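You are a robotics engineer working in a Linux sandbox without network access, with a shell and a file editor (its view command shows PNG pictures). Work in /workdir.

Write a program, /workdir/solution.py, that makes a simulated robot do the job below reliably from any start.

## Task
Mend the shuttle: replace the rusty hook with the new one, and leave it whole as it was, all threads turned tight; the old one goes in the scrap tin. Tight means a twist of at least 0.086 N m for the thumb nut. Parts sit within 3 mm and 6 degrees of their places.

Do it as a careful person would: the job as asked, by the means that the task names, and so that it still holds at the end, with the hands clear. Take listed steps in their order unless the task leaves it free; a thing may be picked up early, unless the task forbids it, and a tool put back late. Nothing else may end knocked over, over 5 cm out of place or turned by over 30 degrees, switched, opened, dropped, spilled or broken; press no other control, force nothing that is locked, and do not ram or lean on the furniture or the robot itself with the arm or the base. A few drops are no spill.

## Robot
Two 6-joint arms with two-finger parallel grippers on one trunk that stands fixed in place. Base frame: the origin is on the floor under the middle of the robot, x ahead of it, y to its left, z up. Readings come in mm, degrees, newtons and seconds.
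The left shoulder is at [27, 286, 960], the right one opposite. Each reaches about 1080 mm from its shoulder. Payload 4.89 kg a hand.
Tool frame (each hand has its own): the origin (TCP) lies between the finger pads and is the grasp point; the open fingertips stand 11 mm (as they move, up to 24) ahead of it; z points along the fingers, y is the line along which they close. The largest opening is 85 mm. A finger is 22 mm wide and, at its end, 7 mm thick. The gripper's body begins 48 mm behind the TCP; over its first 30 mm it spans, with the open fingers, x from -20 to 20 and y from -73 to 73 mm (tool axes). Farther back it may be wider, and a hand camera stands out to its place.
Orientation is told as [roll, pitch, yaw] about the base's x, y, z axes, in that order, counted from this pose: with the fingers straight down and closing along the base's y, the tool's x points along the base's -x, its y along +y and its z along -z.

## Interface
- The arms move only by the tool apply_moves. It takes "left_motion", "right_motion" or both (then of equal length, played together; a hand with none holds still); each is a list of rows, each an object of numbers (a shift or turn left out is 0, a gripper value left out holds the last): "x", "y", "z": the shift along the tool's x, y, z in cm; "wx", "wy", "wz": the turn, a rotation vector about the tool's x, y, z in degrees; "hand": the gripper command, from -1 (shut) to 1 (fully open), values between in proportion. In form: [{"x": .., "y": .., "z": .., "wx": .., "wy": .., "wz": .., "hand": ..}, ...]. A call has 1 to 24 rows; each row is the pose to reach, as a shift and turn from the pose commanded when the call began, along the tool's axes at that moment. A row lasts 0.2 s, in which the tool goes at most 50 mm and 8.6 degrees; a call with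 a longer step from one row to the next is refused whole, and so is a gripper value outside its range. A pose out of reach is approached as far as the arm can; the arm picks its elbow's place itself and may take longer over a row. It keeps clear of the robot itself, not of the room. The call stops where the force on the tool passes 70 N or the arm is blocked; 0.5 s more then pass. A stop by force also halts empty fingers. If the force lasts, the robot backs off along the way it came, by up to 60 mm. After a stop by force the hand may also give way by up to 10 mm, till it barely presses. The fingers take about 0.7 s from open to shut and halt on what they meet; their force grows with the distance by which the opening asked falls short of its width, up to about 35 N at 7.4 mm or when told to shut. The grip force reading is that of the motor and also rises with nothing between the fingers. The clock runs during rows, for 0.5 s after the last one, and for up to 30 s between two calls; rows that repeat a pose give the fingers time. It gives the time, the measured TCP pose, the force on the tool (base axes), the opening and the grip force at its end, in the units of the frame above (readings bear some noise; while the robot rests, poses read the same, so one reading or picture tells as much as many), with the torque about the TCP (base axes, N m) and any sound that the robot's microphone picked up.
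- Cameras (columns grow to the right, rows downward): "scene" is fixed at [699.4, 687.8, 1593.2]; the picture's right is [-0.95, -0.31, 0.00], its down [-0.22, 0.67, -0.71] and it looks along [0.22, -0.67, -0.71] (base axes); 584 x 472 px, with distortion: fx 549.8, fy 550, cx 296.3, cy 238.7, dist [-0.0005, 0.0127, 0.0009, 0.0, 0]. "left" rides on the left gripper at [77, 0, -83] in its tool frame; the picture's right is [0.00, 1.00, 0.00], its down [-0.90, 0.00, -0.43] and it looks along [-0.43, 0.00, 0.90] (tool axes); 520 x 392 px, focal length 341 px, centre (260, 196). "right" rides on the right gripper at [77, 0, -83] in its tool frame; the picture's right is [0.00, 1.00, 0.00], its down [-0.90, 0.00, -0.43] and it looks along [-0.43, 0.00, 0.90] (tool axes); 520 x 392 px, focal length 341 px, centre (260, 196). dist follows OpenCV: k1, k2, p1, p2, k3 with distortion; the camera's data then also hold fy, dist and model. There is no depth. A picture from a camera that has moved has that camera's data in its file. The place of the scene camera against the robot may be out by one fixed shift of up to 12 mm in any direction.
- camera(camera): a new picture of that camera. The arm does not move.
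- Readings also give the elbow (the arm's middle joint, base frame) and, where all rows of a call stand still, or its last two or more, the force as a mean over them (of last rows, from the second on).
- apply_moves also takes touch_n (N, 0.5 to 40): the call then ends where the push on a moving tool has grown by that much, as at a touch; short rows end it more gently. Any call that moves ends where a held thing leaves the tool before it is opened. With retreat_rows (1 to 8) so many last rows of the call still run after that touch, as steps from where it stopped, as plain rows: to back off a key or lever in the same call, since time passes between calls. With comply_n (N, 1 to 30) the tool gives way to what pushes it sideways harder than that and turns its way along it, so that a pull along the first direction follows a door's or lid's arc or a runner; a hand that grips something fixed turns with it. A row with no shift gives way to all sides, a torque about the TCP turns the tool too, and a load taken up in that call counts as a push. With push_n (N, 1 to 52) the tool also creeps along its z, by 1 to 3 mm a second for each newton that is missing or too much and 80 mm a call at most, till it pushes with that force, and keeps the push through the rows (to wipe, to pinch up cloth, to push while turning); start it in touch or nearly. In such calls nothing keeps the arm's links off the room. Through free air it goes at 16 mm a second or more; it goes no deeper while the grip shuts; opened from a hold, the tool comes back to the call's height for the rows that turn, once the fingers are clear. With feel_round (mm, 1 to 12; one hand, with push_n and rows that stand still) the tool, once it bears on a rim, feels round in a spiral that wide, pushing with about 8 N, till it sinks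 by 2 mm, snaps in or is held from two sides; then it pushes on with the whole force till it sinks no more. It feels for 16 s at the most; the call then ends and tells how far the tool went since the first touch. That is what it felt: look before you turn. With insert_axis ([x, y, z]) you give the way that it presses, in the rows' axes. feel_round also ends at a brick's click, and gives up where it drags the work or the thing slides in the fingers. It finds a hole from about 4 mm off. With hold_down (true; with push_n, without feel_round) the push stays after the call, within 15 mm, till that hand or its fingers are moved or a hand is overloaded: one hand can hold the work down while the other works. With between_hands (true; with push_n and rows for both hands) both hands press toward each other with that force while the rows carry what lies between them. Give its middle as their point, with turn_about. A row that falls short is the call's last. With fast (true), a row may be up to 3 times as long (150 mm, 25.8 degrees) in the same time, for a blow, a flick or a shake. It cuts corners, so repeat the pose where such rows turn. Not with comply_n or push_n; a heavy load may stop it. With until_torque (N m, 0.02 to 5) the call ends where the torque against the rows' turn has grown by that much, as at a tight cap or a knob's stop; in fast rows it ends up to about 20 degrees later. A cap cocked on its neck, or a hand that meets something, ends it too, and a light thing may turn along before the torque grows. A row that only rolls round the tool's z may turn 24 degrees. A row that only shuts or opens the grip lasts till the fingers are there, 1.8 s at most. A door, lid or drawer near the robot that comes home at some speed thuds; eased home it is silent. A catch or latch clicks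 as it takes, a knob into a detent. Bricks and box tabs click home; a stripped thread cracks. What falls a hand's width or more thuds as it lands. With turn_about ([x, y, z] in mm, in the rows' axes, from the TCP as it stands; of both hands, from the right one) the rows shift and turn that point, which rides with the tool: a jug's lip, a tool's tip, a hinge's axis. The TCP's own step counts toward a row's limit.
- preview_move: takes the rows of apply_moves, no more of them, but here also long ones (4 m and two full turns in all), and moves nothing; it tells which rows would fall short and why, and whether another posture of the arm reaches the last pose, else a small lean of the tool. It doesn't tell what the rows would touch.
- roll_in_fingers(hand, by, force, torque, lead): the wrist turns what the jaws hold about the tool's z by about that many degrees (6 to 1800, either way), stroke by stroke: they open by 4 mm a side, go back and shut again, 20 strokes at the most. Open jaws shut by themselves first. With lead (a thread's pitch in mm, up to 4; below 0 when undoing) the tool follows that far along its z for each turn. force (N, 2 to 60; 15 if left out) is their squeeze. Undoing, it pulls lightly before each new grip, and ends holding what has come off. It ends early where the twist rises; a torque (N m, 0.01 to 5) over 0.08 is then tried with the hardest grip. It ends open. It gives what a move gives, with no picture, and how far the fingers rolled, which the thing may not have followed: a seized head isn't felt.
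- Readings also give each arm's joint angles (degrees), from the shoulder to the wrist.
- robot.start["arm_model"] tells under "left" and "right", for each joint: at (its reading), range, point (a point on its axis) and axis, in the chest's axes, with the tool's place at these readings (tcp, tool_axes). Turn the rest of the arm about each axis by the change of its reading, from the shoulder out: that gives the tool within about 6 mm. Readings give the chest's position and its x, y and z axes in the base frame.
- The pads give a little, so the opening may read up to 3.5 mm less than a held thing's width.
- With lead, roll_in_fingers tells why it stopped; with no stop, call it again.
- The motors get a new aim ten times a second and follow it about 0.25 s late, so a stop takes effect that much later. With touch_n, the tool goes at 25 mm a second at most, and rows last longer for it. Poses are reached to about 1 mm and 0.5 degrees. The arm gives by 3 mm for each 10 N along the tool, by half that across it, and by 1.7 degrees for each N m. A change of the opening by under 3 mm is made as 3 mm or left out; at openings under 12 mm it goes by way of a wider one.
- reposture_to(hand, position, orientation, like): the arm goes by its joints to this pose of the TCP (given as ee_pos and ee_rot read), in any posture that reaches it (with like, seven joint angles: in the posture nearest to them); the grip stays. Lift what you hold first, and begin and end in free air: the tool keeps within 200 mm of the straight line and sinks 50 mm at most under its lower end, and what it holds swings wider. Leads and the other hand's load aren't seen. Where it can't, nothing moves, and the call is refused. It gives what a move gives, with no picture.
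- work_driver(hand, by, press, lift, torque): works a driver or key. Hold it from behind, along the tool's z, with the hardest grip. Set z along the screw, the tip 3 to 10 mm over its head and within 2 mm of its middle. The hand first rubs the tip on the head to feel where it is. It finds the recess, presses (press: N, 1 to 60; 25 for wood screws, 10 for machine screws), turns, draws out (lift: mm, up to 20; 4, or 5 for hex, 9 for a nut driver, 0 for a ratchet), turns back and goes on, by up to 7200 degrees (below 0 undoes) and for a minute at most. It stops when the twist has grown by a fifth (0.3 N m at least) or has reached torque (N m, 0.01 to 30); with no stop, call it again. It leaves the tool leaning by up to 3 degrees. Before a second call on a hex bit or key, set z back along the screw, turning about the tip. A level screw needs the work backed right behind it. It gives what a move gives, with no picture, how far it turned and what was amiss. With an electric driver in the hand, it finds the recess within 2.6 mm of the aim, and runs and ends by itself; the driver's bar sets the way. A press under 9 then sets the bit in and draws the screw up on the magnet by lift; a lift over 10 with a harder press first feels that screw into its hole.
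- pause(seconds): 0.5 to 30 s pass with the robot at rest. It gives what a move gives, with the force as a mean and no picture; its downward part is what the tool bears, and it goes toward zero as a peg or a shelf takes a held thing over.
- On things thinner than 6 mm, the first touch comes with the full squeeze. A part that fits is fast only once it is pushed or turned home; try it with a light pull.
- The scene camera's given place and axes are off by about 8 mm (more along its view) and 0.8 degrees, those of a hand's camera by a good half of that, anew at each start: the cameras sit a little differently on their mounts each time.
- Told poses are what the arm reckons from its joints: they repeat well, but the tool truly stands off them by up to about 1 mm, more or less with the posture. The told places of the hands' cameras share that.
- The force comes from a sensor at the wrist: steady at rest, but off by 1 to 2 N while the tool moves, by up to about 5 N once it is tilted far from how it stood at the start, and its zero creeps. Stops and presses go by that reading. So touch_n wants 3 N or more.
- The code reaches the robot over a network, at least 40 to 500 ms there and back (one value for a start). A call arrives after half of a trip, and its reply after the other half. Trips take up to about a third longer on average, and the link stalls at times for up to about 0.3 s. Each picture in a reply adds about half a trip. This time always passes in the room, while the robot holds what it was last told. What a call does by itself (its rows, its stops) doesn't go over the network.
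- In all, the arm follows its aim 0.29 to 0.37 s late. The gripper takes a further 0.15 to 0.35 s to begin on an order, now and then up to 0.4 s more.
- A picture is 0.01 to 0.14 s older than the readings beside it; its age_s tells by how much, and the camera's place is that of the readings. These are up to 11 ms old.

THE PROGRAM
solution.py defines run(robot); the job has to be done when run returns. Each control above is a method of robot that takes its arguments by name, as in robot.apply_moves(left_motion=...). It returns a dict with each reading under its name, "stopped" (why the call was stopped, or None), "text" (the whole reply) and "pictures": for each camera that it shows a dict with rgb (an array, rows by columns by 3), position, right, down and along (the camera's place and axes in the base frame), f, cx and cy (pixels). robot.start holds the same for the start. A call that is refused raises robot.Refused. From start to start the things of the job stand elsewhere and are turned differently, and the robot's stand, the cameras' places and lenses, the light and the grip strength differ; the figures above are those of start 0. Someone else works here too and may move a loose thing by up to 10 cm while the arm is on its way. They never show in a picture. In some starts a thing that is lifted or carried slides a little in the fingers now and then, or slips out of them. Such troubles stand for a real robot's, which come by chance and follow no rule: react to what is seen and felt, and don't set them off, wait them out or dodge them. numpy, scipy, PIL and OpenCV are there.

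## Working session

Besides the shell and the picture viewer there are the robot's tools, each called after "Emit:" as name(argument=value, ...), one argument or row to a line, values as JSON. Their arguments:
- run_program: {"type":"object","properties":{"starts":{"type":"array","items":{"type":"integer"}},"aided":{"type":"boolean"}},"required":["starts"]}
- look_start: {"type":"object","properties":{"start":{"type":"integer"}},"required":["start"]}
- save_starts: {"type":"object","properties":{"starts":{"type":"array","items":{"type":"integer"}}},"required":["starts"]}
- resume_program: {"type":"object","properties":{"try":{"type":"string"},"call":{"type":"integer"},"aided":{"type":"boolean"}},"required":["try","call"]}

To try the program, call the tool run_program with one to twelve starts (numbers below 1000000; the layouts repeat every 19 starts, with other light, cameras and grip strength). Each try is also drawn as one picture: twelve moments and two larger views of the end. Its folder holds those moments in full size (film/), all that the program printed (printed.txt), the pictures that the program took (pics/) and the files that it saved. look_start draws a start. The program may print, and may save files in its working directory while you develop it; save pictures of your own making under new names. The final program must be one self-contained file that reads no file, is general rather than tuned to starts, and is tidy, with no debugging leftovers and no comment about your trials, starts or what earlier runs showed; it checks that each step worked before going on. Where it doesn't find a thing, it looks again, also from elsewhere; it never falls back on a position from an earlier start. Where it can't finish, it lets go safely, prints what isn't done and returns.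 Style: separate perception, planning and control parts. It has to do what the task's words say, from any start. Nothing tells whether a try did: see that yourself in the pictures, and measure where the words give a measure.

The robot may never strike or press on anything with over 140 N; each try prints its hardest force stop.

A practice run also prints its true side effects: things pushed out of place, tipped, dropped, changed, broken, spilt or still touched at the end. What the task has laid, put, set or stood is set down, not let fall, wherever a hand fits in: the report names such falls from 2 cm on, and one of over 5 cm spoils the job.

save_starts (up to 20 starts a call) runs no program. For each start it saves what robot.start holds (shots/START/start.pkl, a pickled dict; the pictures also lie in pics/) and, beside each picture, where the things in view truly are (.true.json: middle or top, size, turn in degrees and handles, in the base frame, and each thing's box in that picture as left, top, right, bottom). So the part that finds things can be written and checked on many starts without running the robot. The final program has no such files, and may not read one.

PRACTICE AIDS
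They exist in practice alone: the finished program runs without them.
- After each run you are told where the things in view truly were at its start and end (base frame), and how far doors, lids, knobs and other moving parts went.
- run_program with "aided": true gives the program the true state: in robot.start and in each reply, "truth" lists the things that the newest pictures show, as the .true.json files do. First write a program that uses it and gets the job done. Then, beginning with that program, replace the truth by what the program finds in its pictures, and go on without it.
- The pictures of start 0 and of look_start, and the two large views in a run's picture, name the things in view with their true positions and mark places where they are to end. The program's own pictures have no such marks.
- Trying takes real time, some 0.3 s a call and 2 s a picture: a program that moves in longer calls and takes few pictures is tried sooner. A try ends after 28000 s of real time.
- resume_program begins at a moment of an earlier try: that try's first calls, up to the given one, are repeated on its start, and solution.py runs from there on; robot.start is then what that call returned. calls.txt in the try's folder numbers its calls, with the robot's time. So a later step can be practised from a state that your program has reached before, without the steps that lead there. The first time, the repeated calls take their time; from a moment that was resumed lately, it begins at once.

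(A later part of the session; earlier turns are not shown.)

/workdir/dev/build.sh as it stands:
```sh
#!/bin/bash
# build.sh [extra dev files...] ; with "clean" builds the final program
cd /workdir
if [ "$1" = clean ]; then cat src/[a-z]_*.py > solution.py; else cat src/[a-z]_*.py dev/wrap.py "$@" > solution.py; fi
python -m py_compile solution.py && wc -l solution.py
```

```bash
cd /workdir; sed -n 290,560p src/f_control.py; cat dev/inject.py
```

```text
        if arm.tool.gap(grasp.tool)[0] > 3:
            self.bench.place(part, None)
            raise Mishap("the fingers met something")
        place = (arm.tool.inverse() * grasp.tool)(grasp.hold.p)
        if part.seated and part.fastening == "thread":
            if "come off" not in arm.roll(by=-1800, lead=-0.8)[0]:
                raise Mishap("it hasn't come off its thread")
        else:
            arm.grip(0)
        self.held = replace(grasp, hold=Pose(place * (1, 0, 1), grasp.hold.R))
        self.bench.place(part, None)
        self.check_grip()
        if arm.tool.gap(grasp.tool)[1] > 10:       # the wrist is wound up from unscrewing
            self.lift(arm.tool.p[2] + 14)
            arm.move(Pose(arm.tool.p, grasp.tool.R), BRISK)
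            self.check_grip()

    def check_grip(self):
        self.held.part.last = self.arm.tool * self.held.hold
        if not -2.5 < self.arm.width - self.held.width < 3.5:
            self.held = None
            self.link.call("pause", seconds=1.5)
            raise Mishap("it isn't between the fingers")

    # ---- the loaded hand ----------------------------------------------------
    def aim(self, target):
        landing = target(self.bench, self.held)
        if not landing:
            raise Mishap("it can't be put down from this hold")
        return landing

    def carry(self, target):
        """Bring the load over its landing, and see how it sits in the fingers by then."""
        arm, held = self.arm, self.held
        route = plan_carry(self.bench, held, arm.tool, self.aim(target).tool)
        if not route:
            raise Mishap("it can't be brought there")
        self.lift(route[0].p[2])
        for pose in route[1:]:
            if np.greater(arm.tool.gap(pose), 1.5).any():
                stopped = arm.move(pose, STEADY)
                self.check_grip()
                if stopped:
                    raise Mishap("the hand met something on its way")
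        view = arm.look()
        hold = measure_hold(view, self.bench, held.part, held.hold)
        held.hold = hold or held.hold
        return view, hold is not None

    def lift(self, z):
        """Draw the load straight up; if it catches, give way to the side."""
        arm, pull = self.arm, 40 if self.held.part.fastening == "snap" else 15
        for options in ({"touch_n": pull}, {"touch_n": 30, "comply_n": 3}):
            risen = arm.rise(z - arm.tool.p[2], 0.8 * GENTLE, **options)
            self.check_grip()
            if risen:
                return
        raise Mishap("it is stuck")

    def let_go(self, pose):
        self.arm.grip(self.held.width + 12)
        self.bench.place(self.held.part, pose)
        self.held = None

    def set_down(self, target):
        """Stand the load in the row or in the tin."""
        arm, bench, part = self.arm, self.bench, self.held.part
        view, seen = self.carry(target)
        if target is in_tin:
            bench.place(bench.tin, confirm(view, bench, bench.tin, reach=20))
            if not bench.tin.pose:
                raise Mishap("the tin isn't where it was")
        landing = self.aim(target)
        if np.hypot(*(landing.tool.p - arm.tool.p)[:2]) > 4 or arm.tool.gap(landing.tool)[1] > 8:
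            self.carry(target)
            landing = self.aim(target)
        z = landing.tool.p[2]
        touched = arm.move(landing.tool.shifted(-6 * UP), FEELING, touch_n=4)
        self.check_grip()
        if arm.tool.p[2] > z + 3:
            arm.push(8, insert_axis=(-arm.tool.R[2]).tolist())
        if not touched or (seen and arm.tool.p[2] > z + 6):
            bench.unfit.append(landing.pose.p)
            raise Mishap("the place isn't free")
        self.let_go(landing.pose)
        arm.rise(HOVER)
        bench.place(part, confirm(arm.look(), bench, part, reach=12))
        if not part.pose:
            raise Mishap("it doesn't stand where it was put")

    def transfer(self, part, target, put):
        """Take a part and put it in its next place, mending whatever goes wrong on the way.
        Where no one hold serves for both, the part is stood in the row and taken anew."""
        part.tries.clear()
        for _ in range(20):
            try:
                if self.held:
                    self.set_down(in_row)
                    if target is in_row:
                        return
                self.take(self.approach(part, target))
                if self.held.target is target:
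                    return put(target)
            except Mishap as mishap:
                print(f"{part.name}: {mishap}")
                if not self.held and self.arm.width > 5:
                    self.arm.grip(self.arm.width + 8)
        raise Failure(f"the {part.name} couldn't be put in its place")


class Mender(Handler):
    """Takes the shuttle apart and builds it up again."""

    def fit(self, target):
        """Put the load in its seat and fasten it."""
        arm, bench, part = self.arm, self.bench, self.held.part
        for _ in range(2):
            if not self.carry(target)[1]:
                raise Mishap("it sits askew in the fingers")
            landing = self.aim(target)
            entry = bench.terrain().overlap(landing.pose(part.kind.points), 2.0)
            arm.move(landing.tool.shifted(UP * (entry + 2.5)), GENTLE, touch_n=5)
            self.check_grip()
            self.shuttle_touched, self.link.heard = True, ""
            if self.sink(landing.tool):
                break
        else:
            raise Mishap("it doesn't go into its seat")
        resting = landing.pose
        if part.fastening == "thread":
            self.screw_on()
        else:
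            self.let_go(resting)
        if part.fastening == "snap":
            self.press_home(part)
        bench.place(part, resting.shifted(-UP * part.proud))
        view, = self.look_at_shuttle()
        bench.place(part, confirm(view, bench, part))
        if not part.seated:
            raise Mishap("it isn't in its seat")

    def sink(self, tool):
        """Push the load down to that tool pose, feeling round for the way in if it stands on a rim."""
        arm, part = self.arm, self.held.part
        snug = 1.2 if part.fastening == "thread" else 2.2

        def settle():
            for _ in range(5):
                before = arm.tool.p[2]
                arm.push(5, rows=14, comply_n=2)
                self.check_grip()
                if before - arm.tool.p[2] < 1 or arm.tool.p[2] < tool.p[2] + 0.7:
                    break
            return arm.tool.p[2] - tool.p[2]

        gap = settle()
        if gap > snug:
            held = "held from two sides" in arm.push(8, rows=2, feel_round=3)
            self.check_grip()
            gap = settle() if held else np.inf
        if gap < -3.5 and part.fastening == "thread":
            part.kind = nut_kind(reversible=False)
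            self.held.hold = self.held.hold * Pose(R=INVERTED)
            raise Mishap("it slides past its thread, so it is upside down")
        return -3.5 < gap < 3.2

    def screw_on(self):
        """Run the held nut down its stud and turn it tight."""
        self.held, rolled = None, 0.0
        for _ in range(3):
            stopped, angle = self.arm.roll(by=1800, lead=0.8, torque=0.12)
            rolled += angle
            if "twist" not in stopped:
                break
            if self.turn_tight() > 1.6 * TIGHT and rolled > RUN_DOWN:
                return
        raise Mishap("it doesn't turn tight")

    def turn_tight(self):
        """Turn the nut between the open fingers with the hardest grip; gives the greatest twist."""
        arm = self.arm
        opening = arm.width
        arm.move(stance(arm.tool.p, self.bench.machine.yaw + WORK_YAW), BRISK)
        arm.grip(0)
        zero, greatest = arm.reading("wrist_torque")[2], 0.0
        for _ in range(22):
            arm.play([{"wz": 4.0}])
            greatest = max(greatest, arm.reading("wrist_torque")[2] - zero)
            if greatest > 2 * TIGHT:
                break
        arm.grip(opening + 2)
        return greatest

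    def press_home(self, part):
        """Press on a part's top with shut fingers till it is heard to snap in."""
        arm = self.arm
        top = stance(part.pose.p + UP * (part.kind.height / 2 + fingertip(0)), self.bench.machine.yaw + WORK_YAW)
        arm.move(top.shifted(12 * UP), STEADY / 2)
        arm.grip(0)
        arm.move(top.shifted(-5 * UP), FEELING, touch_n=4)
        for force in (14, 21, 28, 34, 40):
            if "snap" not in self.link.heard:
                arm.push(force, rows=8)
        arm.grip(12)
        arm.rise(12)
        if "snap" not in self.link.heard:
            raise Mishap("it doesn't snap in")

    def align_beak(self):
        """Turn the new hook in its seat till its beak lies where it belongs."""
        bench, hook = self.bench, self.bench.new_hook
        for _ in range(5):
            yaw = beak_yaw(self.look_at_shuttle((-WORK_YAW, 0, WORK_YAW)), bench, hook)
            if abs(yaw) <= 2:
                return
            start, end = plan_twist(bench, hook, yaw)
            with contextlib.suppress(Mishap):
                self.travel(bench.worker, start.shifted(UP * HOVER), round(hook.kind.width) + 12)
                self.travel(bench.worker, start, round(hook.kind.width) + 12)
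                self.arm.grip(0)
                self.arm.move(Pose(self.arm.tool.p, end.R), STEADY, until_torque=0.5)
                self.arm.grip(hook.kind.width + 12)
        print("The new hook's beak may be out of line.")

    def steps(self):
        """The job, as (what is to be done, the call that does it)."""
        bench = self.bench

        def move(part, target, put):
            return functools.partial(self.transfer, part, target, put)

        yield "look over the table", self.survey
        for part in bench.keepers:
            yield f"take off the {part.name}", move(part, in_row, self.set_down)
            if part is bench.cover:
                yield "measure the open shuttle", lambda: self.look_at_shuttle((0, WORK_YAW), height_spread=2)
        yield "put the rusty hook in the tin", move(bench.old_hook, in_tin, self.set_down)
        yield "look at the new hook", lambda: self.search(bench.new_hook)
        for part in (bench.new_hook, *reversed(bench.keepers)):
            yield f"fit the {part.name}", move(part, in_seat, self.fit)
            if part is bench.new_hook:
                yield "line up the hook's beak", self.align_beak

    def stand_clear(self):
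        """Set down whatever is still held, and take the hand away."""
        for _ in range(3):
            with contextlib.suppress(Mishap):
                if self.held:
                    self.set_down(in_row)
        if self.held:
            self.arm.move(self.arm.tool.shifted(-200 * UP), FEELING, touch_n=4)
            self.let_go(None)
        with contextlib.suppress(Mishap):
            self.travel(self.arm.side, REST[self.arm.side], 85)


def run(robot):
    mender = Mender(robot)
    steps = list(mender.steps())
    try:
        while steps:
            steps[0][1]()
            steps.pop(0)
        print("The shuttle is mended, and the rusty hook is in the tin.")
    except Exception as trouble:
        print(f"Stopped: {trouble}. Not done: {', '.join(name for name, _ in steps)}.")
    mender.stand_clear()


# ---- development: open the fingers on the way, to practise the recoveries ----
import random as _rnd
_inj={'armed':0,'gone':set(),'seen':[],'dropped':None,'rng':None}
_HAZ=1/14.
_play=Arm.play
def _play2(s,rows,**k):
    j=_st['job']
    if _inj['rng'] is None: _inj['rng']=_rnd.Random(str(s.link.robot.start['right_ee_pos'])+str(s.link.robot.start['pictures']['scene']['rgb'].sum()))
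    if _inj['armed'] and j.held and not k.get('push_n') and 'x' in rows[0]:
        seat=j.bench.machine(j.held.part.seat.p)
        for i,r in enumerate(rows):
            at=s.tool*Pose(np.array([r['x'],r['y'],r['z']])*10); c=at(j.held.hold.p)
            free=np.hypot(*(c-seat)[:2])>5 or c[2]>j.bench.level+122
            if c[2]>j.bench.level+60 and free and _inj['rng'].random()<(1/70. if k.get('touch_n') else 1/16.):
                rows=[dict(q) for q in rows[:i+3]]
                for q in rows[max(i-1,0):]: q['hand']=min((s.width+7)/42.5-1,1)
                _inj['armed']-=1; _inj['dropped']=j.held.part; _inj['seen']=[]
                _play(s,rows,**k); _log('>> DROP',j.held.part.name,'at',np.round(j.bench.machine.inverse()(s.tool(j.held.hold.p))))
                _play(s,[{'hand':min((s.width+7)/42.5-1,1)}]); _play(s,[{'hand':-1}]); j.check_grip(); return 'stopped: dropped'
    return _play(s,rows,**k)
Arm.play=_play2
_pic1=Arm.picture
def _pic2(s):
    r=_pic1(s); p=_inj['dropped']
    if p:
        c=[t for t in _st['truth'] if (p.name.split()[-1] in t['name'] if 'hook' not in p.name else t['name']==p.name) and ('case' in t['name'])==('case' in p.name) and 'centre' in t]
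        c=[t for t in c if not any(o is not p and o.pose and 'nut' in o.name and 'nut' in p.name and np.linalg.norm(o.pose.p-t['centre'])<8 for o in _st['job'].bench.parts)]
        _inj['seen']+=c[:1]
    return r
Arm.picture=_pic2
_search=Handler.search
def _search2(s,part):
    if part is not _inj['dropped']: return _search(s,part)
    n0=_st['n']; err=None
    try: _search(s,part)
    except Failure as e: err=e
    t=_inj['seen'][-1] if _inj['seen'] else None; _inj['dropped']=None
    ok=bool(t and part.pose and np.linalg.norm(part.pose.p-t['centre'])<3)
    _log('>> LANDED',part.name,t and (np.round(s.bench.machine.inverse()(t['centre'])),t['tilt']),'found',ok,_ps(part.pose),'views',n0+1,_st['n'])
    if t and not ok:
        n0=_st['n']
        for vp in itertools.islice(viewpoints(s.bench,s.arm.side,np.array(t['centre']),80),3):
            try: s.look_from(*vp)
            except Mishap: pass
        _log('>> EXTRA',part.name,t['centre'],t['tilt'],'views',n0+1,_st['n'])
    if err: raise err
Handler.search=_search2
_transfer3=Handler.transfer
def _flipping(s): return int(s.link.robot.start['pictures']['scene']['rgb'].sum())%4==0
def _transfer4(s,part,target,put):
    _inj['armed']=0 if _flipping(s) else 1
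    try: _transfer3(s,part,target,put); _log('>> DONE',part.name)
    except Failure as e:
        _log('>> LOST',part.name,e); _inj['armed']=0; raise
Handler.transfer=_transfer4
```

```bash
cd /workdir; cp -r src src_v5; export OMP_NUM_THREADS=1; (timeout 500 python dev/t_plan.py 1 3 5 > /tmp/tp1.txt 2>&1 &) ; timeout 500 python dev/t_plan.py 6 7 8 > /tmp/tp2.txt 2>&1; sleep 20; tail -n 45 /tmp/tp1.txt; tail -n 45 /tmp/tp2.txt
```

```text
layout 1 [695. -50. 740.] right hook [730.   64.  747.5] tin [646. 283. 751.]
  cover            right [  0.   0. 119.] rpy [ 0. -0. 90.] w58 -> row [-153. -210.   29.] rpy [ 0. -0. 90.] c0 | z [174], z 177>(0,128) 68>(-153,128) 57>(-153,-210) | 0.7 0.1 0.6
  bobbin case      right [  0.   0. 136.] rpy [ 0. -0. 75.] w24 -> row [-153.  -50.   27.] rpy [ 0. -0. 75.] c0 | z [169], z 158>(0,128) 55>(-153,128) 55>(-153,-50) | 0.8 0.2 0.6
  bobbin           right [  0.   0. 134.] rpy [ 0. -0. 68.] w19 -> row [-153.  -10.   25.] rpy [ 0. -0. 90.] c0 | z [169], z 155>(0,128) 53>(-153,128) 53>(-153,-10) | 0.9 0.1 0.8
  inner thumb nut  right [  0. -38. 132.] rpy [ 0. -0. 68.] w17 -> row [-153.   30.   24.] rpy [ 0. -0. 90.] c0 | z [169], z 154>(0,128) 52>(-153,128) 52>(-153,30) | 0.7 0.1 0.5
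  outer thumb nut  right [  0.  38. 132.] rpy [ 0. -0. 68.] w17 -> row [-153.   70.   24.] rpy [ 0. -0. 90.] c0 | z [169], z 151>(0,128) 52>(-153,128) 52>(-153,70) | 0.6 0.1 0.4
  race ring        right [  0.   0. 121.] rpy [ 0. -0. 79.] w49 -> row [-153.  150.   22.] rpy [ 0. -0. 79.] c0 | z [169], z 152>(0,128) 50>(-153,150) | 0.4 0.1 0.3
  rusty hook       right [  0.   0. 124.] rpy [ 0. -0. 90.] w23 -> tin [-49. 329.  37.] rpy [  0. -10.  90.] c5 | z [169], z 160>(0,128) 64>(-49,329) | 0.7 0.1 0.3
  new hook         right [ 35. 114.  30.] rpy [  0.  -0. -67.] w23 -> seat [  0.   0. 124.] rpy [ 0. -0. 81.] c0 | z [170], z 160>(0,0) | 1.2 0.1 0.1
  race ring        right [-153.  150.   22.] rpy [ 0. -0. 79.] w49 -> seat [  0.   0. 121.] rpy [ 0. -0. 79.] c0 | z [169], z 50>(0,128) 152>(0,0) | 0.4 0.1 0.3
  outer thumb nut  right [-153.   70.   24.] rpy [ 0. -0. 90.] w17 -> seat [  0.  38. 137.] rpy [ 0. -0. 68.] c0 | z [169], z 52>(-153,128) 52>(0,128) 151>(0,38) | 0.4 0.1 0.3
  inner thumb nut  right [-153.   30.   24.] rpy [ 0. -0. 90.] w17 -> seat [  0. -38. 137.] rpy [ 0. -0. 68.] c0 | z [169], z 52>(-153,128) 52>(0,128) 154>(0,-38) | 0.5 0.0 0.4
  bobbin           right [-153.  -10.   25.] rpy [ 0. -0. 90.] w19 -> seat [  0.   0. 134.] rpy [ 0. -0. 68.] c0 | z [169], z 53>(-153,128) 53>(0,128) 155>(0,0) | 0.5 0.1 0.4
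  bobbin case      right [-153.  -50.   27.] rpy [ 0. -0. 75.] w24 -> seat [  0.   0. 138.] rpy [ 0. -0. 75.] c0 | z [169], z 55>(-153,128) 55>(0,128) 158>(0,0) | 0.6 0.1 0.5
  cover            right [-153. -210.   29.] rpy [ 0. -0. 90.] w58 -> seat [  0.   0. 120.] rpy [ 0. -0. 90.] c0 | z [169], z 57>(-153,128) 65>(0,128) 177>(0,0) | 0.5 0.1 0.4
layout 3 [ 745. -100.  740.] right hook [822.   38.  747.5] tin [758. 170. 751.]
  cover            right [  0.   0. 119.] rpy [ 0. -0. 90.] w58 -> row [-153. -210.   29.] rpy [ 0. -0. 90.] c0 | z [174], z 177>(0,128) 65>(-153,128) 57>(-153,-210) | 0.8 0.1 0.6
  bobbin case      right [  0.   0. 136.] rpy [ 0. -0. 75.] w24 -> row [-153.  -50.   27.] rpy [ 0. -0. 75.] c0 | z [169], z 158>(0,128) 55>(-153,128) 55>(-153,-50) | 0.7 0.1 0.5
  bobbin           right [  0.   0. 134.] rpy [ 0. -0. 68.] w19 -> row [-153.  -10.   25.] rpy [ 0. -0. 90.] c0 | z [169], z 155>(0,128) 53>(-153,128) 53>(-153,-10) | 0.8 0.1 0.7
  inner thumb nut  right [  0. -38. 132.] rpy [ 0. -0. 67.] w17 -> row [-153.   30.   24.] rpy [ 0. -0. 90.] c0 | z [169], z 154>(0,128) 52>(-153,128) 52>(-153,30) | 0.7 0.1 0.5
  outer thumb nut  right [  0.  38. 132.] rpy [ 0. -0. 68.] w17 -> row [-153.   70.   24.] rpy [ 0. -0. 90.] c0 | z [169], z 151>(0,128) 52>(-153,128) 52>(-153,70) | 0.6 0.1 0.4
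  race ring        right [  0.   0. 121.] rpy [ 0. -0. 79.] w49 -> row [-153.  150.   22.] rpy [ 0. -0. 79.] c0 | z [169], z 152>(0,128) 50>(-153,150) | 0.4 0.1 0.3
  rusty hook       right [  0.   0. 124.] rpy [ 0. -0. 90.] w23 -> tin [ 13. 266.  37.] rpy [  0. -10.  90.] c5 | z [169], z 160>(0,128) 64>(13,266) | 0.7 0.1 0.4
  new hook         right [ 77. 138.  30.] rpy [ 0. -0. 59.] w23 -> seat [  0.   0. 124.] rpy [ 0. -0. 63.] c0 | z [170], z 58>(0,128) 160>(0,0) | 1.3 0.0 0.2
  race ring        right [-153.  150.   22.] rpy [ 0. -0. 79.] w49 -> seat [  0.   0. 121.] rpy [ 0. -0. 79.] c0 | z [169], z 50>(0,128) 152>(0,0) | 0.4 0.1 0.3
  outer thumb nut  right [-153.   70.   24.] rpy [ 0. -0. 90.] w17 -> seat [  0.  38. 137.] rpy [ 0. -0. 68.] c0 | z [169], z 52>(-153,128) 52>(0,128) 151>(0,38) | 0.5 0.1 0.3
  inner thumb nut  right [-153.   30.   24.] rpy [ 0. -0. 90.] w17 -> seat [  0. -38. 137.] rpy [ 0. -0. 67.] c0 | z [169], z 52>(-153,128) 52>(0,128) 154>(0,-38) | 0.5 0.1 0.4
  bobbin           right [-153.  -10.   25.] rpy [ 0. -0. 90.] w19 -> seat [  0.   0. 134.] rpy [ 0. -0. 68.] c0 | z [169], z 53>(-153,128) 53>(0,128) 155>(0,0) | 0.5 0.1 0.4
  bobbin case      right [-153.  -50.   27.] rpy [ 0. -0. 75.] w24 -> seat [  0.   0. 138.] rpy [ 0. -0. 75.] c0 | z [169], z 55>(-153,128) 55>(0,128) 158>(0,0) | 0.5 0.1 0.4
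  cover            right [-153. -210.   29.] rpy [ 0. -0. 90.] w58 -> seat [  0.   0. 120.] rpy [ 0. -0. 90.] c0 | z [169], z 57>(-153,128) 65>(0,128) 177>(0,0) | 0.4 0.1 0.4
layout 5 [ 795. -150.  740.] right hook [807.   27.  747.5] tin [928.  55. 751.]
  cover            right [  0.   0. 119.] rpy [ 0. -0. 90.] w58 -> row [-153. -210.   29.] rpy [ 0. -0. 90.] c0 | z [174], z 177>(0,128) 68>(-153,128) 57>(-153,-210) | 0.6 0.1 0.7
  bobbin case      right [  0.   0. 136.] rpy [ 0. -0. 75.] w24 -> row [-153.  -50.   27.] rpy [ 0. -0. 75.] c0 | z [169], z 158>(0,128) 55>(-153,128) 55>(-153,-50) | 0.7 0.1 0.5
  bobbin           right [  0.   0. 134.] rpy [ 0. -0. 67.] w19 -> row [-153.  -10.   25.] rpy [ 0. -0. 90.] c0 | z [169], z 155>(0,128) 53>(-153,128) 53>(-153,-10) | 0.8 0.1 0.6
  inner thumb nut  right [  0. -38. 132.] rpy [ 0. -0. 68.] w17 -> row [-153.   30.   24.] rpy [ 0. -0. 90.] c0 | z [169], z 154>(0,128) 52>(-153,128) 52>(-153,30) | 0.8 0.1 0.6
  outer thumb nut  right [  0.  38. 132.] rpy [ 0. -0. 68.] w17 -> row [-153.   70.   24.] rpy [ 0. -0. 90.] c0 | z [169], z 151>(0,128) 52>(-153,128) 52>(-153,70) | 1.0 0.1 0.4
  race ring        right [  0.   0. 121.] rpy [ 0. -0. 79.] w49 -> row [-153.  150.   22.] rpy [ 0. -0. 79.] c0 | z [169], z 152>(0,128) 50>(-153,150) | 0.5 0.1 0.3
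  rusty hook       right [  0.   0. 124.] rpy [ 0. -0. 90.] w23 -> tin [120. 193.  39.] rpy [  0. -20.  45.] c10 | z [169], z 160>(0,128) 81>(0,128) 81>(120,193) | 1.6 0.1 0.4
  new hook         right [ 12. 177.  30.] rpy [ 0. -0. 82.] w23 -> seat [  0.   0. 124.] rpy [ 0. -0. 63.] c0 | z [171], z 58>(0,128) 160>(0,0) | 0.5 0.0 0.2
  race ring        right [-153.  150.   22.] rpy [ 0. -0. 79.] w49 -> seat [  0.   0. 121.] rpy [ 0. -0. 79.] c0 | z [169], z 50>(0,128) 152>(0,0) | 0.4 0.1 0.3
  outer thumb nut  right [-153.   70.   24.] rpy [ 0. -0. 90.] w17 -> seat [  0.  38. 137.] rpy [ 0. -0. 68.] c0 | z [169], z 52>(-153,128) 52>(0,128) 151>(0,38) | 0.5 0.1 0.3
  inner thumb nut  right [-153.   30.   24.] rpy [ 0. -0. 90.] w17 -> seat [  0. -38. 137.] rpy [ 0. -0. 68.] c0 | z [169], z 52>(-153,128) 52>(0,128) 154>(0,-38) | 0.6 0.1 0.4
  bobbin           right [-153.  -10.   25.] rpy [ 0. -0. 90.] w19 -> seat [  0.   0. 134.] rpy [ 0. -0. 67.] c0 | z [169], z 53>(-153,128) 53>(0,128) 155>(0,0) | 0.5 0.1 0.4
  bobbin case      right [-153.  -50.   27.] rpy [ 0. -0. 75.] w24 -> seat [  0.   0. 138.] rpy [ 0. -0. 75.] c0 | z [169], z 55>(-153,128) 55>(0,128) 158>(0,0) | 0.6 0.1 0.4
  cover            right [-153. -210.   29.] rpy [ 0. -0. 90.] w58 -> seat [  0.   0. 120.] rpy [ 0. -0. 90.] c0 | z [169], z 57>(-153,128) 65>(0,128) 177>(0,0) | 0.5 0.1 0.5
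  bobbin case      right [  0.   0. 136.] rpy [ 0. -0. 75.] w24 -> row [-153.  -50.   27.] rpy [ 0. -0. 75.] c0 | z [169], z 158>(0,128) 55>(-153,128) 55>(-153,-50) | 0.9 0.2 0.7
  bobbin           right [  0.   0. 134.] rpy [ 0. -0. 68.] w19 -> row [-153.  -10.   25.] rpy [ 0. -0. 90.] c0 | z [169], z 155>(0,128) 53>(-153,128) 53>(-153,-10) | 1.0 0.1 0.6
  inner thumb nut  right [  0. -38. 132.] rpy [ 0. -0. 67.] w17 -> row [-153.   30.   24.] rpy [ 0. -0. 90.] c0 | z [169], z 154>(0,128) 52>(-153,128) 52>(-153,30) | 0.8 0.1 0.6
  outer thumb nut  right [  0.  38. 132.] rpy [ 0. -0. 68.] w17 -> row [-153.   70.   24.] rpy [ 0. -0. 90.] c0 | z [169], z 151>(0,128) 52>(-153,128) 52>(-153,70) | 0.5 0.1 0.4
  race ring        right [  0.   0. 121.] rpy [ 0. -0. 79.] w49 -> row [-153.  150.   22.] rpy [ 0. -0. 79.] c0 | z [169], z 152>(0,128) 50>(-153,150) | 0.6 0.1 0.3
  rusty hook       right [  0.   0. 124.] rpy [ 0. -0. 90.] w23 -> tin [ 85. 244.  34.] rpy [ 0. -0. 90.] c0 | z [169], z 160>(0,128) 62>(85,244) | 0.5 0.1 0.3
  new hook         right [ 52. 131.  30.] rpy [ 0. -0. 18.] w23 -> seat [  0.   0. 124.] rpy [ 0. -0. 90.] c0 | z [169], z 160>(0,0) | 1.1 0.0 0.2
  race ring        right [-153.  150.   22.] rpy [ 0. -0. 79.] w49 -> seat [  0.   0. 121.] rpy [ 0. -0. 79.] c0 | z [169], z 50>(0,128) 152>(0,0) | 0.5 0.1 0.3
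  outer thumb nut  right [-153.   70.   24.] rpy [ 0. -0. 90.] w17 -> seat [  0.  38. 137.] rpy [ 0. -0. 68.] c0 | z [169], z 52>(-153,128) 52>(0,128) 151>(0,38) | 0.4 0.1 0.3
  inner thumb nut  right [-153.   30.   24.] rpy [ 0. -0. 90.] w17 -> seat [  0. -38. 137.] rpy [ 0. -0. 67.] c0 | z [169], z 52>(-153,128) 52>(0,128) 154>(0,-38) | 0.5 0.1 0.4
  bobbin           right [-153.  -10.   25.] rpy [ 0. -0. 90.] w19 -> seat [  0.   0. 134.] rpy [ 0. -0. 68.] c0 | z [169], z 53>(-153,128) 53>(0,128) 155>(0,0) | 0.5 0.1 0.4
  bobbin case      right [-153.  -50.   27.] rpy [ 0. -0. 75.] w24 -> seat [  0.   0. 138.] rpy [ 0. -0. 75.] c0 | z [169], z 55>(-153,128) 55>(0,128) 158>(0,0) | 0.6 0.1 0.4
  cover            right [-153. -210.   29.] rpy [ 0. -0. 90.] w58 -> seat [  0.   0. 120.] rpy [ 0. -0. 90.] c0 | z [169], z 57>(-153,128) 65>(0,128) 177>(0,0) | 0.6 0.2 0.6
layout 7 [ 645. -100.  740.] right hook [795.   23.  747.5] tin [776. 205. 751.]
  cover            right [  0.   0. 119.] rpy [ 0. -0. 90.] w58 -> row [-153. -210.   29.] rpy [ 0. -0. 90.] c0 | z [174], z 177>(0,128) 65>(-153,128) 57>(-153,-210) | 0.7 0.2 0.5
  bobbin case      right [  0.   0. 136.] rpy [ 0. -0. 75.] w24 -> row [-153.  -50.   27.] rpy [ 0. -0. 75.] c0 | z [169], z 158>(0,128) 55>(-153,128) 55>(-153,-50) | 0.8 0.2 0.6
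  bobbin           right [  0.   0. 134.] rpy [ 0. -0. 68.] w19 -> row [-153.  -10.   25.] rpy [ 0. -0. 90.] c0 | z [169], z 155>(0,128) 53>(-153,128) 53>(-153,-10) | 0.8 0.1 0.6
  inner thumb nut  right [  0. -38. 132.] rpy [ 0. -0. 67.] w17 -> row [-153.   30.   24.] rpy [ 0. -0. 90.] c0 | z [169], z 154>(0,128) 52>(-153,128) 52>(-153,30) | 0.6 0.1 0.5
  outer thumb nut  right [  0.  38. 132.] rpy [ 0. -0. 68.] w17 -> row [-153.   70.   24.] rpy [ 0. -0. 90.] c0 | z [169], z 151>(0,128) 52>(-153,128) 52>(-153,70) | 0.5 0.1 0.4
  race ring        right [  0.   0. 121.] rpy [ 0. -0. 79.] w49 -> row [-153.  150.   22.] rpy [ 0. -0. 79.] c0 | z [169], z 152>(0,128) 50>(-153,150) | 0.4 0.1 0.3
  rusty hook       right [  0.   0. 124.] rpy [ 0. -0. 90.] w23 -> tin [117. 295.  37.] rpy [  0. -10.  60.] c5 | z [169], z 160>(0,128) 61>(0,128) 65>(117,295) | 0.7 0.1 0.4
  new hook         right [150. 123.  30.] rpy [  0.  -0. -49.] w23 -> seat [  0.   0. 124.] rpy [ 0. -0. 99.] c0 | z [170], z 58>(0,128) 84>(0,128) 160>(0,0) | 1.0 0.1 0.2
  race ring        right [-153.  150.   22.] rpy [ 0. -0. 79.] w49 -> seat [  0.   0. 121.] rpy [ 0. -0. 79.] c0 | z [169], z 50>(0,128) 152>(0,0) | 0.6 0.1 0.3
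  outer thumb nut  right [-153.   70.   24.] rpy [ 0. -0. 90.] w17 -> seat [  0.  38. 137.] rpy [ 0. -0. 68.] c0 | z [169], z 52>(-153,128) 52>(0,128) 151>(0,38) | 0.4 0.1 0.3
  inner thumb nut  right [-153.   30.   24.] rpy [ 0. -0. 90.] w17 -> seat [  0. -38. 137.] rpy [ 0. -0. 67.] c0 | z [169], z 52>(-153,128) 52>(0,128) 154>(0,-38) | 0.6 0.1 0.4
  bobbin           right [-153.  -10.   25.] rpy [ 0. -0. 90.] w19 -> seat [  0.   0. 134.] rpy [ 0. -0. 68.] c0 | z [169], z 53>(-153,128) 53>(0,128) 155>(0,0) | 0.5 0.1 0.4
  bobbin case      right [-153.  -50.   27.] rpy [ 0. -0. 75.] w24 -> seat [  0.   0. 138.] rpy [ 0. -0. 75.] c0 | z [169], z 55>(-153,128) 55>(0,128) 158>(0,0) | 0.5 0.1 0.4
  cover            right [-153. -210.   29.] rpy [ 0. -0. 90.] w58 -> seat [  0.   0. 120.] rpy [ 0. -0. 90.] c0 | z [169], z 57>(-153,128) 65>(0,128) 177>(0,0) | 0.6 0.2 0.7
layout 8 [795. -50. 740.] right hook [897.   84.  747.5] tin [880. 240. 751.]
  cover            right [  0.   0. 119.] rpy [ 0. -0. 90.] w58 -> row [-153. -210.   29.] rpy [ 0. -0. 90.] c0 | z [174], z 177>(0,128) 65>(-153,128) 57>(-153,-210) | 0.7 0.2 0.5
  bobbin case      right [  0.   0. 136.] rpy [ 0. -0. 75.] w24 -> row [-153.  -50.   27.] rpy [ 0. -0. 75.] c0 | z [169], z 158>(0,128) 55>(-153,128) 55>(-153,-50) | 0.7 0.2 0.5
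  bobbin           right [  0.   0. 134.] rpy [ 0. -0. 68.] w19 -> row [-153.  -10.   25.] rpy [ 0. -0. 90.] c0 | z [169], z 155>(0,128) 53>(-153,128) 53>(-153,-10) | 0.8 0.1 0.6
  inner thumb nut  right [  0. -38. 132.] rpy [ 0. -0. 68.] w17 -> row [-153.   30.   24.] rpy [ 0. -0. 90.] c0 | z [169], z 154>(0,128) 52>(-153,128) 52>(-153,30) | 0.7 0.1 0.5
  outer thumb nut  right [  0.  38. 132.] rpy [ 0. -0. 67.] w17 -> row [-153.   70.   24.] rpy [ 0. -0. 90.] c0 | z [169], z 151>(0,128) 52>(-153,128) 52>(-153,70) | 0.5 0.1 0.4
  race ring        right [  0.   0. 121.] rpy [ 0. -0. 79.] w49 -> row [-153.  150.   22.] rpy [ 0. -0. 79.] c0 | z [169], z 152>(0,128) 50>(-153,150) | 0.4 0.1 0.3
  rusty hook       right [  0.   0. 124.] rpy [ 0. -0. 90.] w23 -> row [-153. -110.   30.] rpy [ 0. -0. 90.] c0 | z [169], z 160>(0,128) 58>(-153,128) 58>(-153,-110) | 3.2 0.1 0.3
  rusty hook       left  [-153. -110.   30.] rpy [ 0. -0. 90.] w23 -> tin [ 85. 290.  34.] rpy [ 0. -0. 90.] c0 | z [169], z 58>(-153,128) 62>(85,290) | 2.1 0.1 0.2
  new hook         left  [101. 137.  31.] rpy [  0.   8. 115.] w23 -> row [-153. -107.   31.] rpy [ 0.  8. 90.] c0 | z [170], z 59>(-153,128) 59>(-153,-107) | 0.8 0.0 0.1
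  new hook         right [-153. -110.   30.] rpy [ 0. -0. 90.] w23 -> seat [  0.   0. 124.] rpy [ 0. -0. 99.] c0 | z [169], z 58>(-153,128) 58>(0,128) 160>(0,0) | 0.4 0.1 0.3
  race ring        right [-153.  150.   22.] rpy [ 0. -0. 79.] w49 -> seat [  0.   0. 121.] rpy [ 0. -0. 79.] c0 | z [169], z 50>(0,128) 152>(0,0) | 0.5 0.1 0.3
  outer thumb nut  right [-153.   70.   24.] rpy [ 0. -0. 90.] w17 -> seat [  0.  38. 137.] rpy [ 0. -0. 67.] c0 | z [169], z 52>(-153,128) 52>(0,128) 151>(0,38) | 0.5 0.1 0.3
  inner thumb nut  right [-153.   30.   24.] rpy [ 0. -0. 90.] w17 -> seat [  0. -38. 137.] rpy [ 0. -0. 68.] c0 | z [169], z 52>(-153,128) 52>(0,128) 154>(0,-38) | 0.6 0.1 0.5
  bobbin           right [-153.  -10.   25.] rpy [ 0. -0. 90.] w19 -> seat [  0.   0. 134.] rpy [ 0. -0. 68.] c0 | z [169], z 53>(-153,128) 53>(0,128) 155>(0,0) | 0.5 0.1 0.5
  bobbin case      right [-153.  -50.   27.] rpy [ 0. -0. 75.] w24 -> seat [  0.   0. 138.] rpy [ 0. -0. 75.] c0 | z [169], z 55>(-153,128) 55>(0,128) 158>(0,0) | 0.6 0.1 0.5
  cover            right [-153. -210.   29.] rpy [ 0. -0. 90.] w58 -> seat [  0.   0. 120.] rpy [ 0. -0. 90.] c0 | z [169], z 57>(-153,128) 65>(0,128) 177>(0,0) | 0.5 0.2 0.5
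```

```bash
cd /workdir; dev/build.sh dev/inject.py dev/guard.py; cat dev/guard.py
```

```text
2066 solution.py


# ---- development: bound the real time of a try ----
class _Abort(BaseException): pass
_T0=_time.time(); _LIMIT=3600
_call3=Link.call
def _call4(s,control,**k):
    if _time.time()-_T0>_LIMIT: _log('>> TIME'); raise _Abort()
    return _call3(s,control,**k)
Link.call=_call4
_run5=run
def run(robot):
    global _T0
    _T0=_time.time()
    try: _run5(robot)
    except _Abort: print('aborted')
    _log('>> REAL %.0f'%(_time.time()-_T0))
```

Emit:
run_program(
  starts=[172,173,174,175,176,177,178,179,180,181,182,183],
  aided=true,
)

```text
start 172: the program ran to its end; ended at 2717 s after 744 calls; force stops 0; side effects: none; picture: runs/030_start172/film.png
truly, at the start (base frame, mm): new hook middle [730.0, 64.0, 747.0], turned -103.0 degrees; shuttle cover middle [695.0, -50.0, 850.0], turned -90.0 degrees; scrap tin top [646.0, 283.0, 744.0], turned -102.0 degrees; scrap tin middle [646.0, 283.0, 751.0], turned -102.0 degrees; cream sewing machine middle [764.0, -190.0, 807.0], turned -90.0 degrees
truly, at the end (base frame, mm): bobbin case middle [694.0, -51.0, 857.0], turned -89.0 degrees; shuttle cover middle [694.0, -51.0, 850.0], turned -89.0 degrees; rusty hook middle [646.0, 283.0, 751.0], turned -90.0 degrees; scrap tin top [646.0, 283.0, 744.0], turned -102.0 degrees; scrap tin middle [646.0, 283.0, 751.0], turned -102.0 degrees; cream sewing machine middle [764.0, -191.0, 807.0], turned -90.0 degrees
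cover: it isn't between the fingers
bobbin: it isn't between the fingers
inner thumb nut: it isn't between the fingers
outer thumb nut: it isn't between the fingers
race ring: it isn't between the fingers
rusty hook: it isn't between the fingers
new hook: it isn't between the fingers
race ring: it isn't between the fingers
outer thumb nut: it isn't between the fingers
bobbin case: it isn't between the fingers
cover: it isn't between the fingers
cover: the fingers met something
cover: the fingers met something
The shuttle is mended, and the rusty hook is in the tin.

start 173: the program ran to its end; ended at 1857 s after 202 calls; force stops 0; side effects: none; picture: runs/030_start173/film.png
truly, at the start (base frame, mm): new hook middle [773.0, -26.0, 747.0], turned 97.0 degrees; shuttle cover middle [695.0, -150.0, 850.0], turned -90.0 degrees; scrap tin top [756.0, 125.0, 744.0], turned -99.0 degrees; cream sewing machine middle [764.0, -290.0, 807.0], turned -90.0 degrees; scrap tin middle [756.0, 125.0, 751.0], turned -99.0 degrees
truly, at the end (base frame, mm): new hook middle [773.0, -26.0, 747.0], turned 97.0 degrees; thumb nut middle [695.0, -188.0, 853.0], turned -90.0 degrees; shuttle cover middle [697.0, -114.0, 855.0], turned -94.0 degrees; scrap tin top [756.0, 125.0, 744.0], turned -99.0 degrees; cream sewing machine middle [764.0, -290.0, 807.0], turned -90.0 degrees; scrap tin middle [756.0, 125.0, 751.0], turned -99.0 degrees
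cover: it isn't between the fingers
cover: the hand met something on its way down
cover: the hand met something on its way down
cover: the hand met something on its way down
cover: the hand met something on its way down
cover: the hand met something on its way down
cover: the hand met something on its way down
aborted

start 174: the program ran to its end; ended at 2444 s after 696 calls; force stops 0; side effects: none; picture: runs/030_start174/film.png
truly, at the start (base frame, mm): new hook middle [822.0, 38.0, 747.0], turned -49.0 degrees; shuttle cover middle [745.0, -100.0, 850.0], turned -90.0 degrees; scrap tin top [758.0, 170.0, 744.0], turned -110.0 degrees; scrap tin middle [758.0, 170.0, 751.0], turned -110.0 degrees
truly, at the end (base frame, mm): new hook middle [745.0, -100.0, 841.0], turned -89.0 degrees; shuttle cover middle [745.0, -100.0, 850.0], turned -90.0 degrees; rusty hook middle [760.0, 171.0, 751.0], turned -90.0 degrees; scrap tin top [758.0, 170.0, 744.0], turned -110.0 degrees
cover: it isn't between the fingers
bobbin case: it isn't between the fingers
inner thumb nut: it isn't between the fingers
rusty hook: it isn't between the fingers
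rusty hook: the tin isn't where it was
rusty hook: the tin isn't where it was
new hook: it isn't between the fingers
race ring: it isn't between the fingers
inner thumb nut: it isn't between the fingers
bobbin: it isn't between the fingers
bobbin case: it isn't between the fingers
cover: it isn't between the fingers
cover: the hand met something on its way down
The shuttle is mended, and the rusty hook is in the tin.

start 175: the program ran to its end; ended at 2012 s after 578 calls; force stops 0; side effects: none; picture: runs/030_start175/film.png
truly, at the start (base frame, mm): new hook middle [971.0, -2.0, 747.0], turned 103.0 degrees; shuttle cover middle [845.0, -150.0, 850.0], turned -90.0 degrees; scrap tin top [832.0, 191.0, 744.0], turned -99.0 degrees
truly, at the end (base frame, mm): new hook middle [845.0, -150.0, 841.0], turned -90.0 degrees; shuttle cover middle [845.0, -150.0, 850.0], turned -90.0 degrees; rusty hook middle [831.0, 190.0, 751.0], turned -135.0 degrees; scrap tin top [832.0, 191.0, 744.0], turned -99.0 degrees
inner thumb nut: it isn't between the fingers
new hook: it isn't between the fingers
race ring: it isn't between the fingers
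outer thumb nut: it isn't between the fingers
inner thumb nut: it isn't between the fingers
cover: it isn't between the fingers
The shuttle is mended, and the rusty hook is in the tin.

start 176: the program ran to its end; ended at 2862 s after 854 calls; force stops 0; side effects: service machine was pushed out of place; picture: runs/030_start176/film.png
truly, at the start (base frame, mm): new hook middle [807.0, 27.0, 747.0], turned -26.0 degrees; shuttle cover middle [795.0, -150.0, 850.0], turned -90.0 degrees; scrap tin top [928.0, 55.0, 744.0], turned -142.0 degrees
truly, at the end (base frame, mm): new hook middle [876.0, -153.0, 841.0], turned -102.0 degrees; race ring middle [876.0, -153.0, 843.0], turned -103.0 degrees; thumb nut middle [885.0, -116.0, 853.0], turned -126.0 degrees; thumb nut middle [868.0, -190.0, 853.0], turned -107.0 degrees; bobbin case middle [876.0, -153.0, 857.0], turned -110.0 degrees; shuttle cover middle [799.0, -49.0, 760.0], turned 65.0 degrees; rusty hook middle [913.0, 43.0, 751.0], turned -23.0 degrees; scrap tin top [929.0, 55.0, 744.0], turned -142.0 degrees
cover: it isn't between the fingers
bobbin case: it isn't between the fingers
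bobbin case: it isn't between the fingers
inner thumb nut: it isn't between the fingers
inner thumb nut: it hasn't come off its thread
outer thumb nut: it isn't between the fingers
rusty hook: it isn't between the fingers
new hook: it isn't between the fingers
race ring: it isn't between the fingers
inner thumb nut: it isn't between the fingers
inner thumb nut: it isn't between the fingers
inner thumb nut: it slides past its thread, so it is upside down
bobbin case: it isn't between the fingers
bobbin case: it isn't between the fingers
cover: it isn't between the fingers
cover: it doesn't go into its seat
cover: it isn't between the fingers
Stopped: no hand can get at the cover. Not done: fit the cover.

start 177: the program ran to its end; ended at 394 s after 109 calls; force stops 0; side effects: none; picture: runs/030_start177/film.png
truly, at the start (base frame, mm): new hook middle [697.0, 31.0, 747.0], turned 18.0 degrees; shuttle cover middle [645.0, -100.0, 850.0], turned -90.0 degrees; scrap tin top [730.0, 144.0, 744.0], turned 64.0 degrees; cream sewing machine middle [714.0, -240.0, 807.0], turned -90.0 degrees; scrap tin middle [730.0, 144.0, 751.0], turned 64.0 degrees
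truly, at the end (base frame, mm): new hook middle [697.0, 31.0, 747.0], turned 18.0 degrees; race ring middle [645.0, -100.0, 843.0], turned -90.0 degrees; thumb nut middle [645.0, -62.0, 853.0], turned -90.0 degrees; thumb nut middle [645.0, -138.0, 853.0], turned -90.0 degrees; bobbin case middle [645.0, -100.0, 857.0], turned -90.0 degrees; shuttle cover middle [491.0, -248.0, 760.0], turned 90.0 degrees; rusty hook middle [645.0, -100.0, 841.0], turned -90.0 degrees; scrap tin top [730.0, 144.0, 744.0], turned 64.0 degrees; cream sewing machine middle [714.0, -240.0, 807.0], turned -90.0 degrees
cover: it isn't between the fingers
cover: the hand met something on its way
cover: the hand met something on its way
cover: the hand met something on its way
cover: the hand met something on its way
cover: the hand met something on its way
cover: the hand met something on its way
cover: the hand met something on its way
cover: the hand met something on its way
cover: the hand met something on its way
cover: the hand met something on its way
cover: the hand met something on its way
cover: the hand met something on its way
cover: the hand met something on its way
cover: the hand met something on its way
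cover: the hand met something on its way
cover: the hand met something on its way
cover: the hand met something on its way
cover: the hand met something on its way
cover: the hand met something on its way
Stopped: the cover couldn't be put in its place. Not done: take off the cover, measure the open shuttle, take off the bobbin case, take off the bobbin, take off the inner thumb nut, take off the outer thumb nut, take off the race ring, put the rusty hook in the tin, look at the new hook, fit the new hook, line up the hook's beak, fit the race ring, fit the outer thumb nut, fit the inner thumb nut, fit the bobbin, fit the bobbin case, fit the cover.

start 178: the program ran to its end; ended at 1481 s after 379 calls; force stops 0; side effects: none; picture: runs/030_start178/film.png
truly, at the start (base frame, mm): new hook middle [795.0, 23.0, 747.0], turned 167.0 degrees; shuttle cover middle [645.0, -100.0, 850.0], turned -90.0 degrees; scrap tin top [776.0, 205.0, 744.0], turned -15.0 degrees; cream sewing machine middle [714.0, -240.0, 807.0], turned -90.0 degrees
truly, at the end (base frame, mm): new hook middle [645.0, -100.0, 841.0], turned -88.0 degrees; shuttle cover middle [645.0, -100.0, 850.0], turned -90.0 degrees; rusty hook middle [764.0, 197.0, 751.0], turned -120.0 degrees; scrap tin top [776.0, 205.0, 744.0], turned -15.0 degrees; cream sewing machine middle [714.0, -240.0, 807.0], turned -90.0 degrees
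The shuttle is mended, and the rusty hook is in the tin.

start 179: the program ran to its end; ended at 1231 s after 317 calls; force stops 0; side effects: none; picture: runs/030_start179/film.png
truly, at the start (base frame, mm): new hook middle [897.0, 84.0, 747.0], turned -29.0 degrees; shuttle cover middle [795.0, -50.0, 850.0], turned -90.0 degrees; scrap tin top [880.0, 239.0, 744.0], turned -48.0 degrees; cream sewing machine middle [864.0, -190.0, 807.0], turned -90.0 degrees
truly, at the end (base frame, mm): new hook middle [897.0, 84.0, 747.0], turned -29.0 degrees; wound bobbin middle [642.0, -59.0, 746.0], turned -157.0 degrees; thumb nut middle [642.0, -16.0, 746.0], turned 113.0 degrees; bobbin case middle [642.0, -100.0, 748.0], turned 90.0 degrees; shuttle cover middle [641.0, -259.0, 760.0], turned -90.0 degrees; rusty hook middle [792.0, -22.0, 858.0], turned -79.0 degrees; scrap tin top [880.0, 239.0, 744.0], turned -48.0 degrees
bobbin case: it isn't between the fingers
bobbin: it isn't between the fingers
inner thumb nut: it isn't between the fingers
outer thumb nut: it isn't between the fingers
race ring: it isn't between the fingers
rusty hook: it isn't between the fingers
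Stopped: no hand can get at the rusty hook. Not done: put the rusty hook in the tin, look at the new hook, fit the new hook, line up the hook's beak, fit the race ring, fit the outer thumb nut, fit the inner thumb nut, fit the bobbin, fit the bobbin case, fit the cover.

start 180: the program ran to its end; ended at 3819 s after 1164 calls; force stops 0; side effects: none; picture: runs/030_start180/film.png
truly, at the start (base frame, mm): new hook middle [916.0, 49.0, 747.0], turned 160.0 degrees; shuttle cover middle [795.0, -100.0, 850.0], turned -90.0 degrees; scrap tin top [806.0, 128.0, 744.0], turned -178.0 degrees; cream sewing machine middle [864.0, -240.0, 807.0], turned -90.0 degrees
truly, at the end (base frame, mm): wound bobbin middle [795.0, -100.0, 855.0], turned 89.0 degrees; bobbin case middle [795.0, -100.0, 857.0], turned -89.0 degrees; shuttle cover middle [795.0, -100.0, 850.0], turned -89.0 degrees; rusty hook middle [808.0, 133.0, 751.0], turned 56.0 degrees; scrap tin top [805.0, 135.0, 744.0], turned 178.0 degrees
cover: it isn't between the fingers
bobbin case: it isn't between the fingers
bobbin: it isn't between the fingers
inner thumb nut: it isn't between the fingers
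outer thumb nut: it isn't between the fingers
rusty hook: it isn't between the fingers
new hook: it isn't between the fingers
outer thumb nut: it slides past its thread, so it is upside down
outer thumb nut: it isn't between the fingers
outer thumb nut: it slides past its thread, so it is upside down
inner thumb nut: it isn't between the fingers
bobbin: it isn't between the fingers
bobbin case: it isn't between the fingers
cover: it isn't between the fingers
The shuttle is mended, and the rusty hook is in the tin.

start 181: the program ran to its end; ended at 1529 s after 448 calls; force stops 0; side effects: none; picture: runs/030_start181/film.png
truly, at the start (base frame, mm): new hook middle [781.0, 107.0, 747.0], turned -151.0 degrees; shuttle cover middle [745.0, -150.0, 850.0], turned -90.0 degrees; scrap tin top [827.0, 231.0, 744.0], turned -67.0 degrees; cream sewing machine middle [814.0, -290.0, 807.0], turned -90.0 degrees; scrap tin middle [827.0, 231.0, 751.0], turned -67.0 degrees
truly, at the end (base frame, mm): new hook middle [745.0, -150.0, 841.0], turned -92.0 degrees; shuttle cover middle [745.0, -150.0, 850.0], turned -90.0 degrees; rusty hook middle [829.0, 229.0, 751.0], turned -90.0 degrees; scrap tin top [828.0, 231.0, 744.0], turned -67.0 degrees; cream sewing machine middle [814.0, -290.0, 807.0], turned -90.0 degrees
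rusty hook: the place isn't free
cover: it doesn't go into its seat
The shuttle is mended, and the rusty hook is in the tin.

start 182: the program ran to its end; ended at 1919 s after 488 calls; force stops 0; side effects: none; picture: runs/030_start182/film.png
truly, at the start (base frame, mm): new hook middle [786.0, 84.0, 747.0], turned -92.0 degrees; shuttle cover middle [695.0, -50.0, 850.0], turned -90.0 degrees; scrap tin top [676.0, 230.0, 744.0], turned -86.0 degrees; cream sewing machine middle [764.0, -190.0, 807.0], turned -90.0 degrees; scrap tin middle [676.0, 230.0, 751.0], turned -86.0 degrees
truly, at the end (base frame, mm): new hook middle [787.0, 84.0, 747.0], turned -92.0 degrees; race ring middle [695.0, -50.0, 843.0], turned -90.0 degrees; thumb nut middle [695.0, -88.0, 853.0], turned -90.0 degrees; bobbin case middle [709.0, -17.0, 748.0], turned -94.0 degrees; shuttle cover middle [542.0, -260.0, 760.0], turned -90.0 degrees; scrap tin top [676.0, 230.0, 744.0], turned -86.0 degrees; scrap tin middle [676.0, 230.0, 751.0], turned -86.0 degrees; cream sewing machine middle [764.0, -190.0, 807.0], turned -90.0 degrees
bobbin case: it isn't between the fingers
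bobbin case: it isn't between the fingers
bobbin case: it isn't between the fingers
bobbin case: it isn't between the fingers
bobbin case: it isn't between the fingers
bobbin case: the hand has no way to go
bobbin case: the hand has no way to go
bobbin case: the hand has no way to go
bobbin case: the hand has no way to go
bobbin case: the hand has no way to go
bobbin case: the hand has no way to go
bobbin case: the hand has no way to go
bobbin case: the hand has no way to go
bobbin case: the hand has no way to go
bobbin case: the hand has no way to go
bobbin case: the hand has no way to go
bobbin case: the hand has no way to go
bobbin case: the hand has no way to go
bobbin case: the hand has no way to go
bobbin case: the hand has no way to go
Stopped: the bobbin case couldn't be put in its place. Not done: take off the bobbin case, take off the bobbin, take off the inner thumb nut, take off the outer thumb nut, take off the race ring, put the rusty hook in the tin, look at the new hook, fit the new hook, line up the hook's beak, fit the race ring, fit the outer thumb nut, fit the inner thumb nut, fit the bobbin, fit the bobbin case, fit the cover.

start 183: the program ran to its end; ended at 1458 s after 361 calls; force stops 0; side effects: none; picture: runs/030_start183/film.png
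truly, at the start (base frame, mm): new hook middle [765.0, 90.0, 747.0], turned -135.0 degrees; shuttle cover middle [745.0, -50.0, 850.0], turned -90.0 degrees; scrap tin top [736.0, 319.0, 744.0], turned -69.0 degrees; cream sewing machine middle [814.0, -190.0, 807.0], turned -90.0 degrees
truly, at the end (base frame, mm): new hook middle [745.0, -50.0, 841.0], turned -90.0 degrees; shuttle cover middle [745.0, -50.0, 850.0], turned -90.0 degrees; rusty hook middle [730.0, 305.0, 751.0], turned -135.0 degrees; scrap tin top [736.0, 319.0, 744.0], turned -69.0 degrees; scrap tin middle [736.0, 319.0, 751.0], turned -69.0 degrees
The shuttle is mended, and the rusty hook is in the tin.
```

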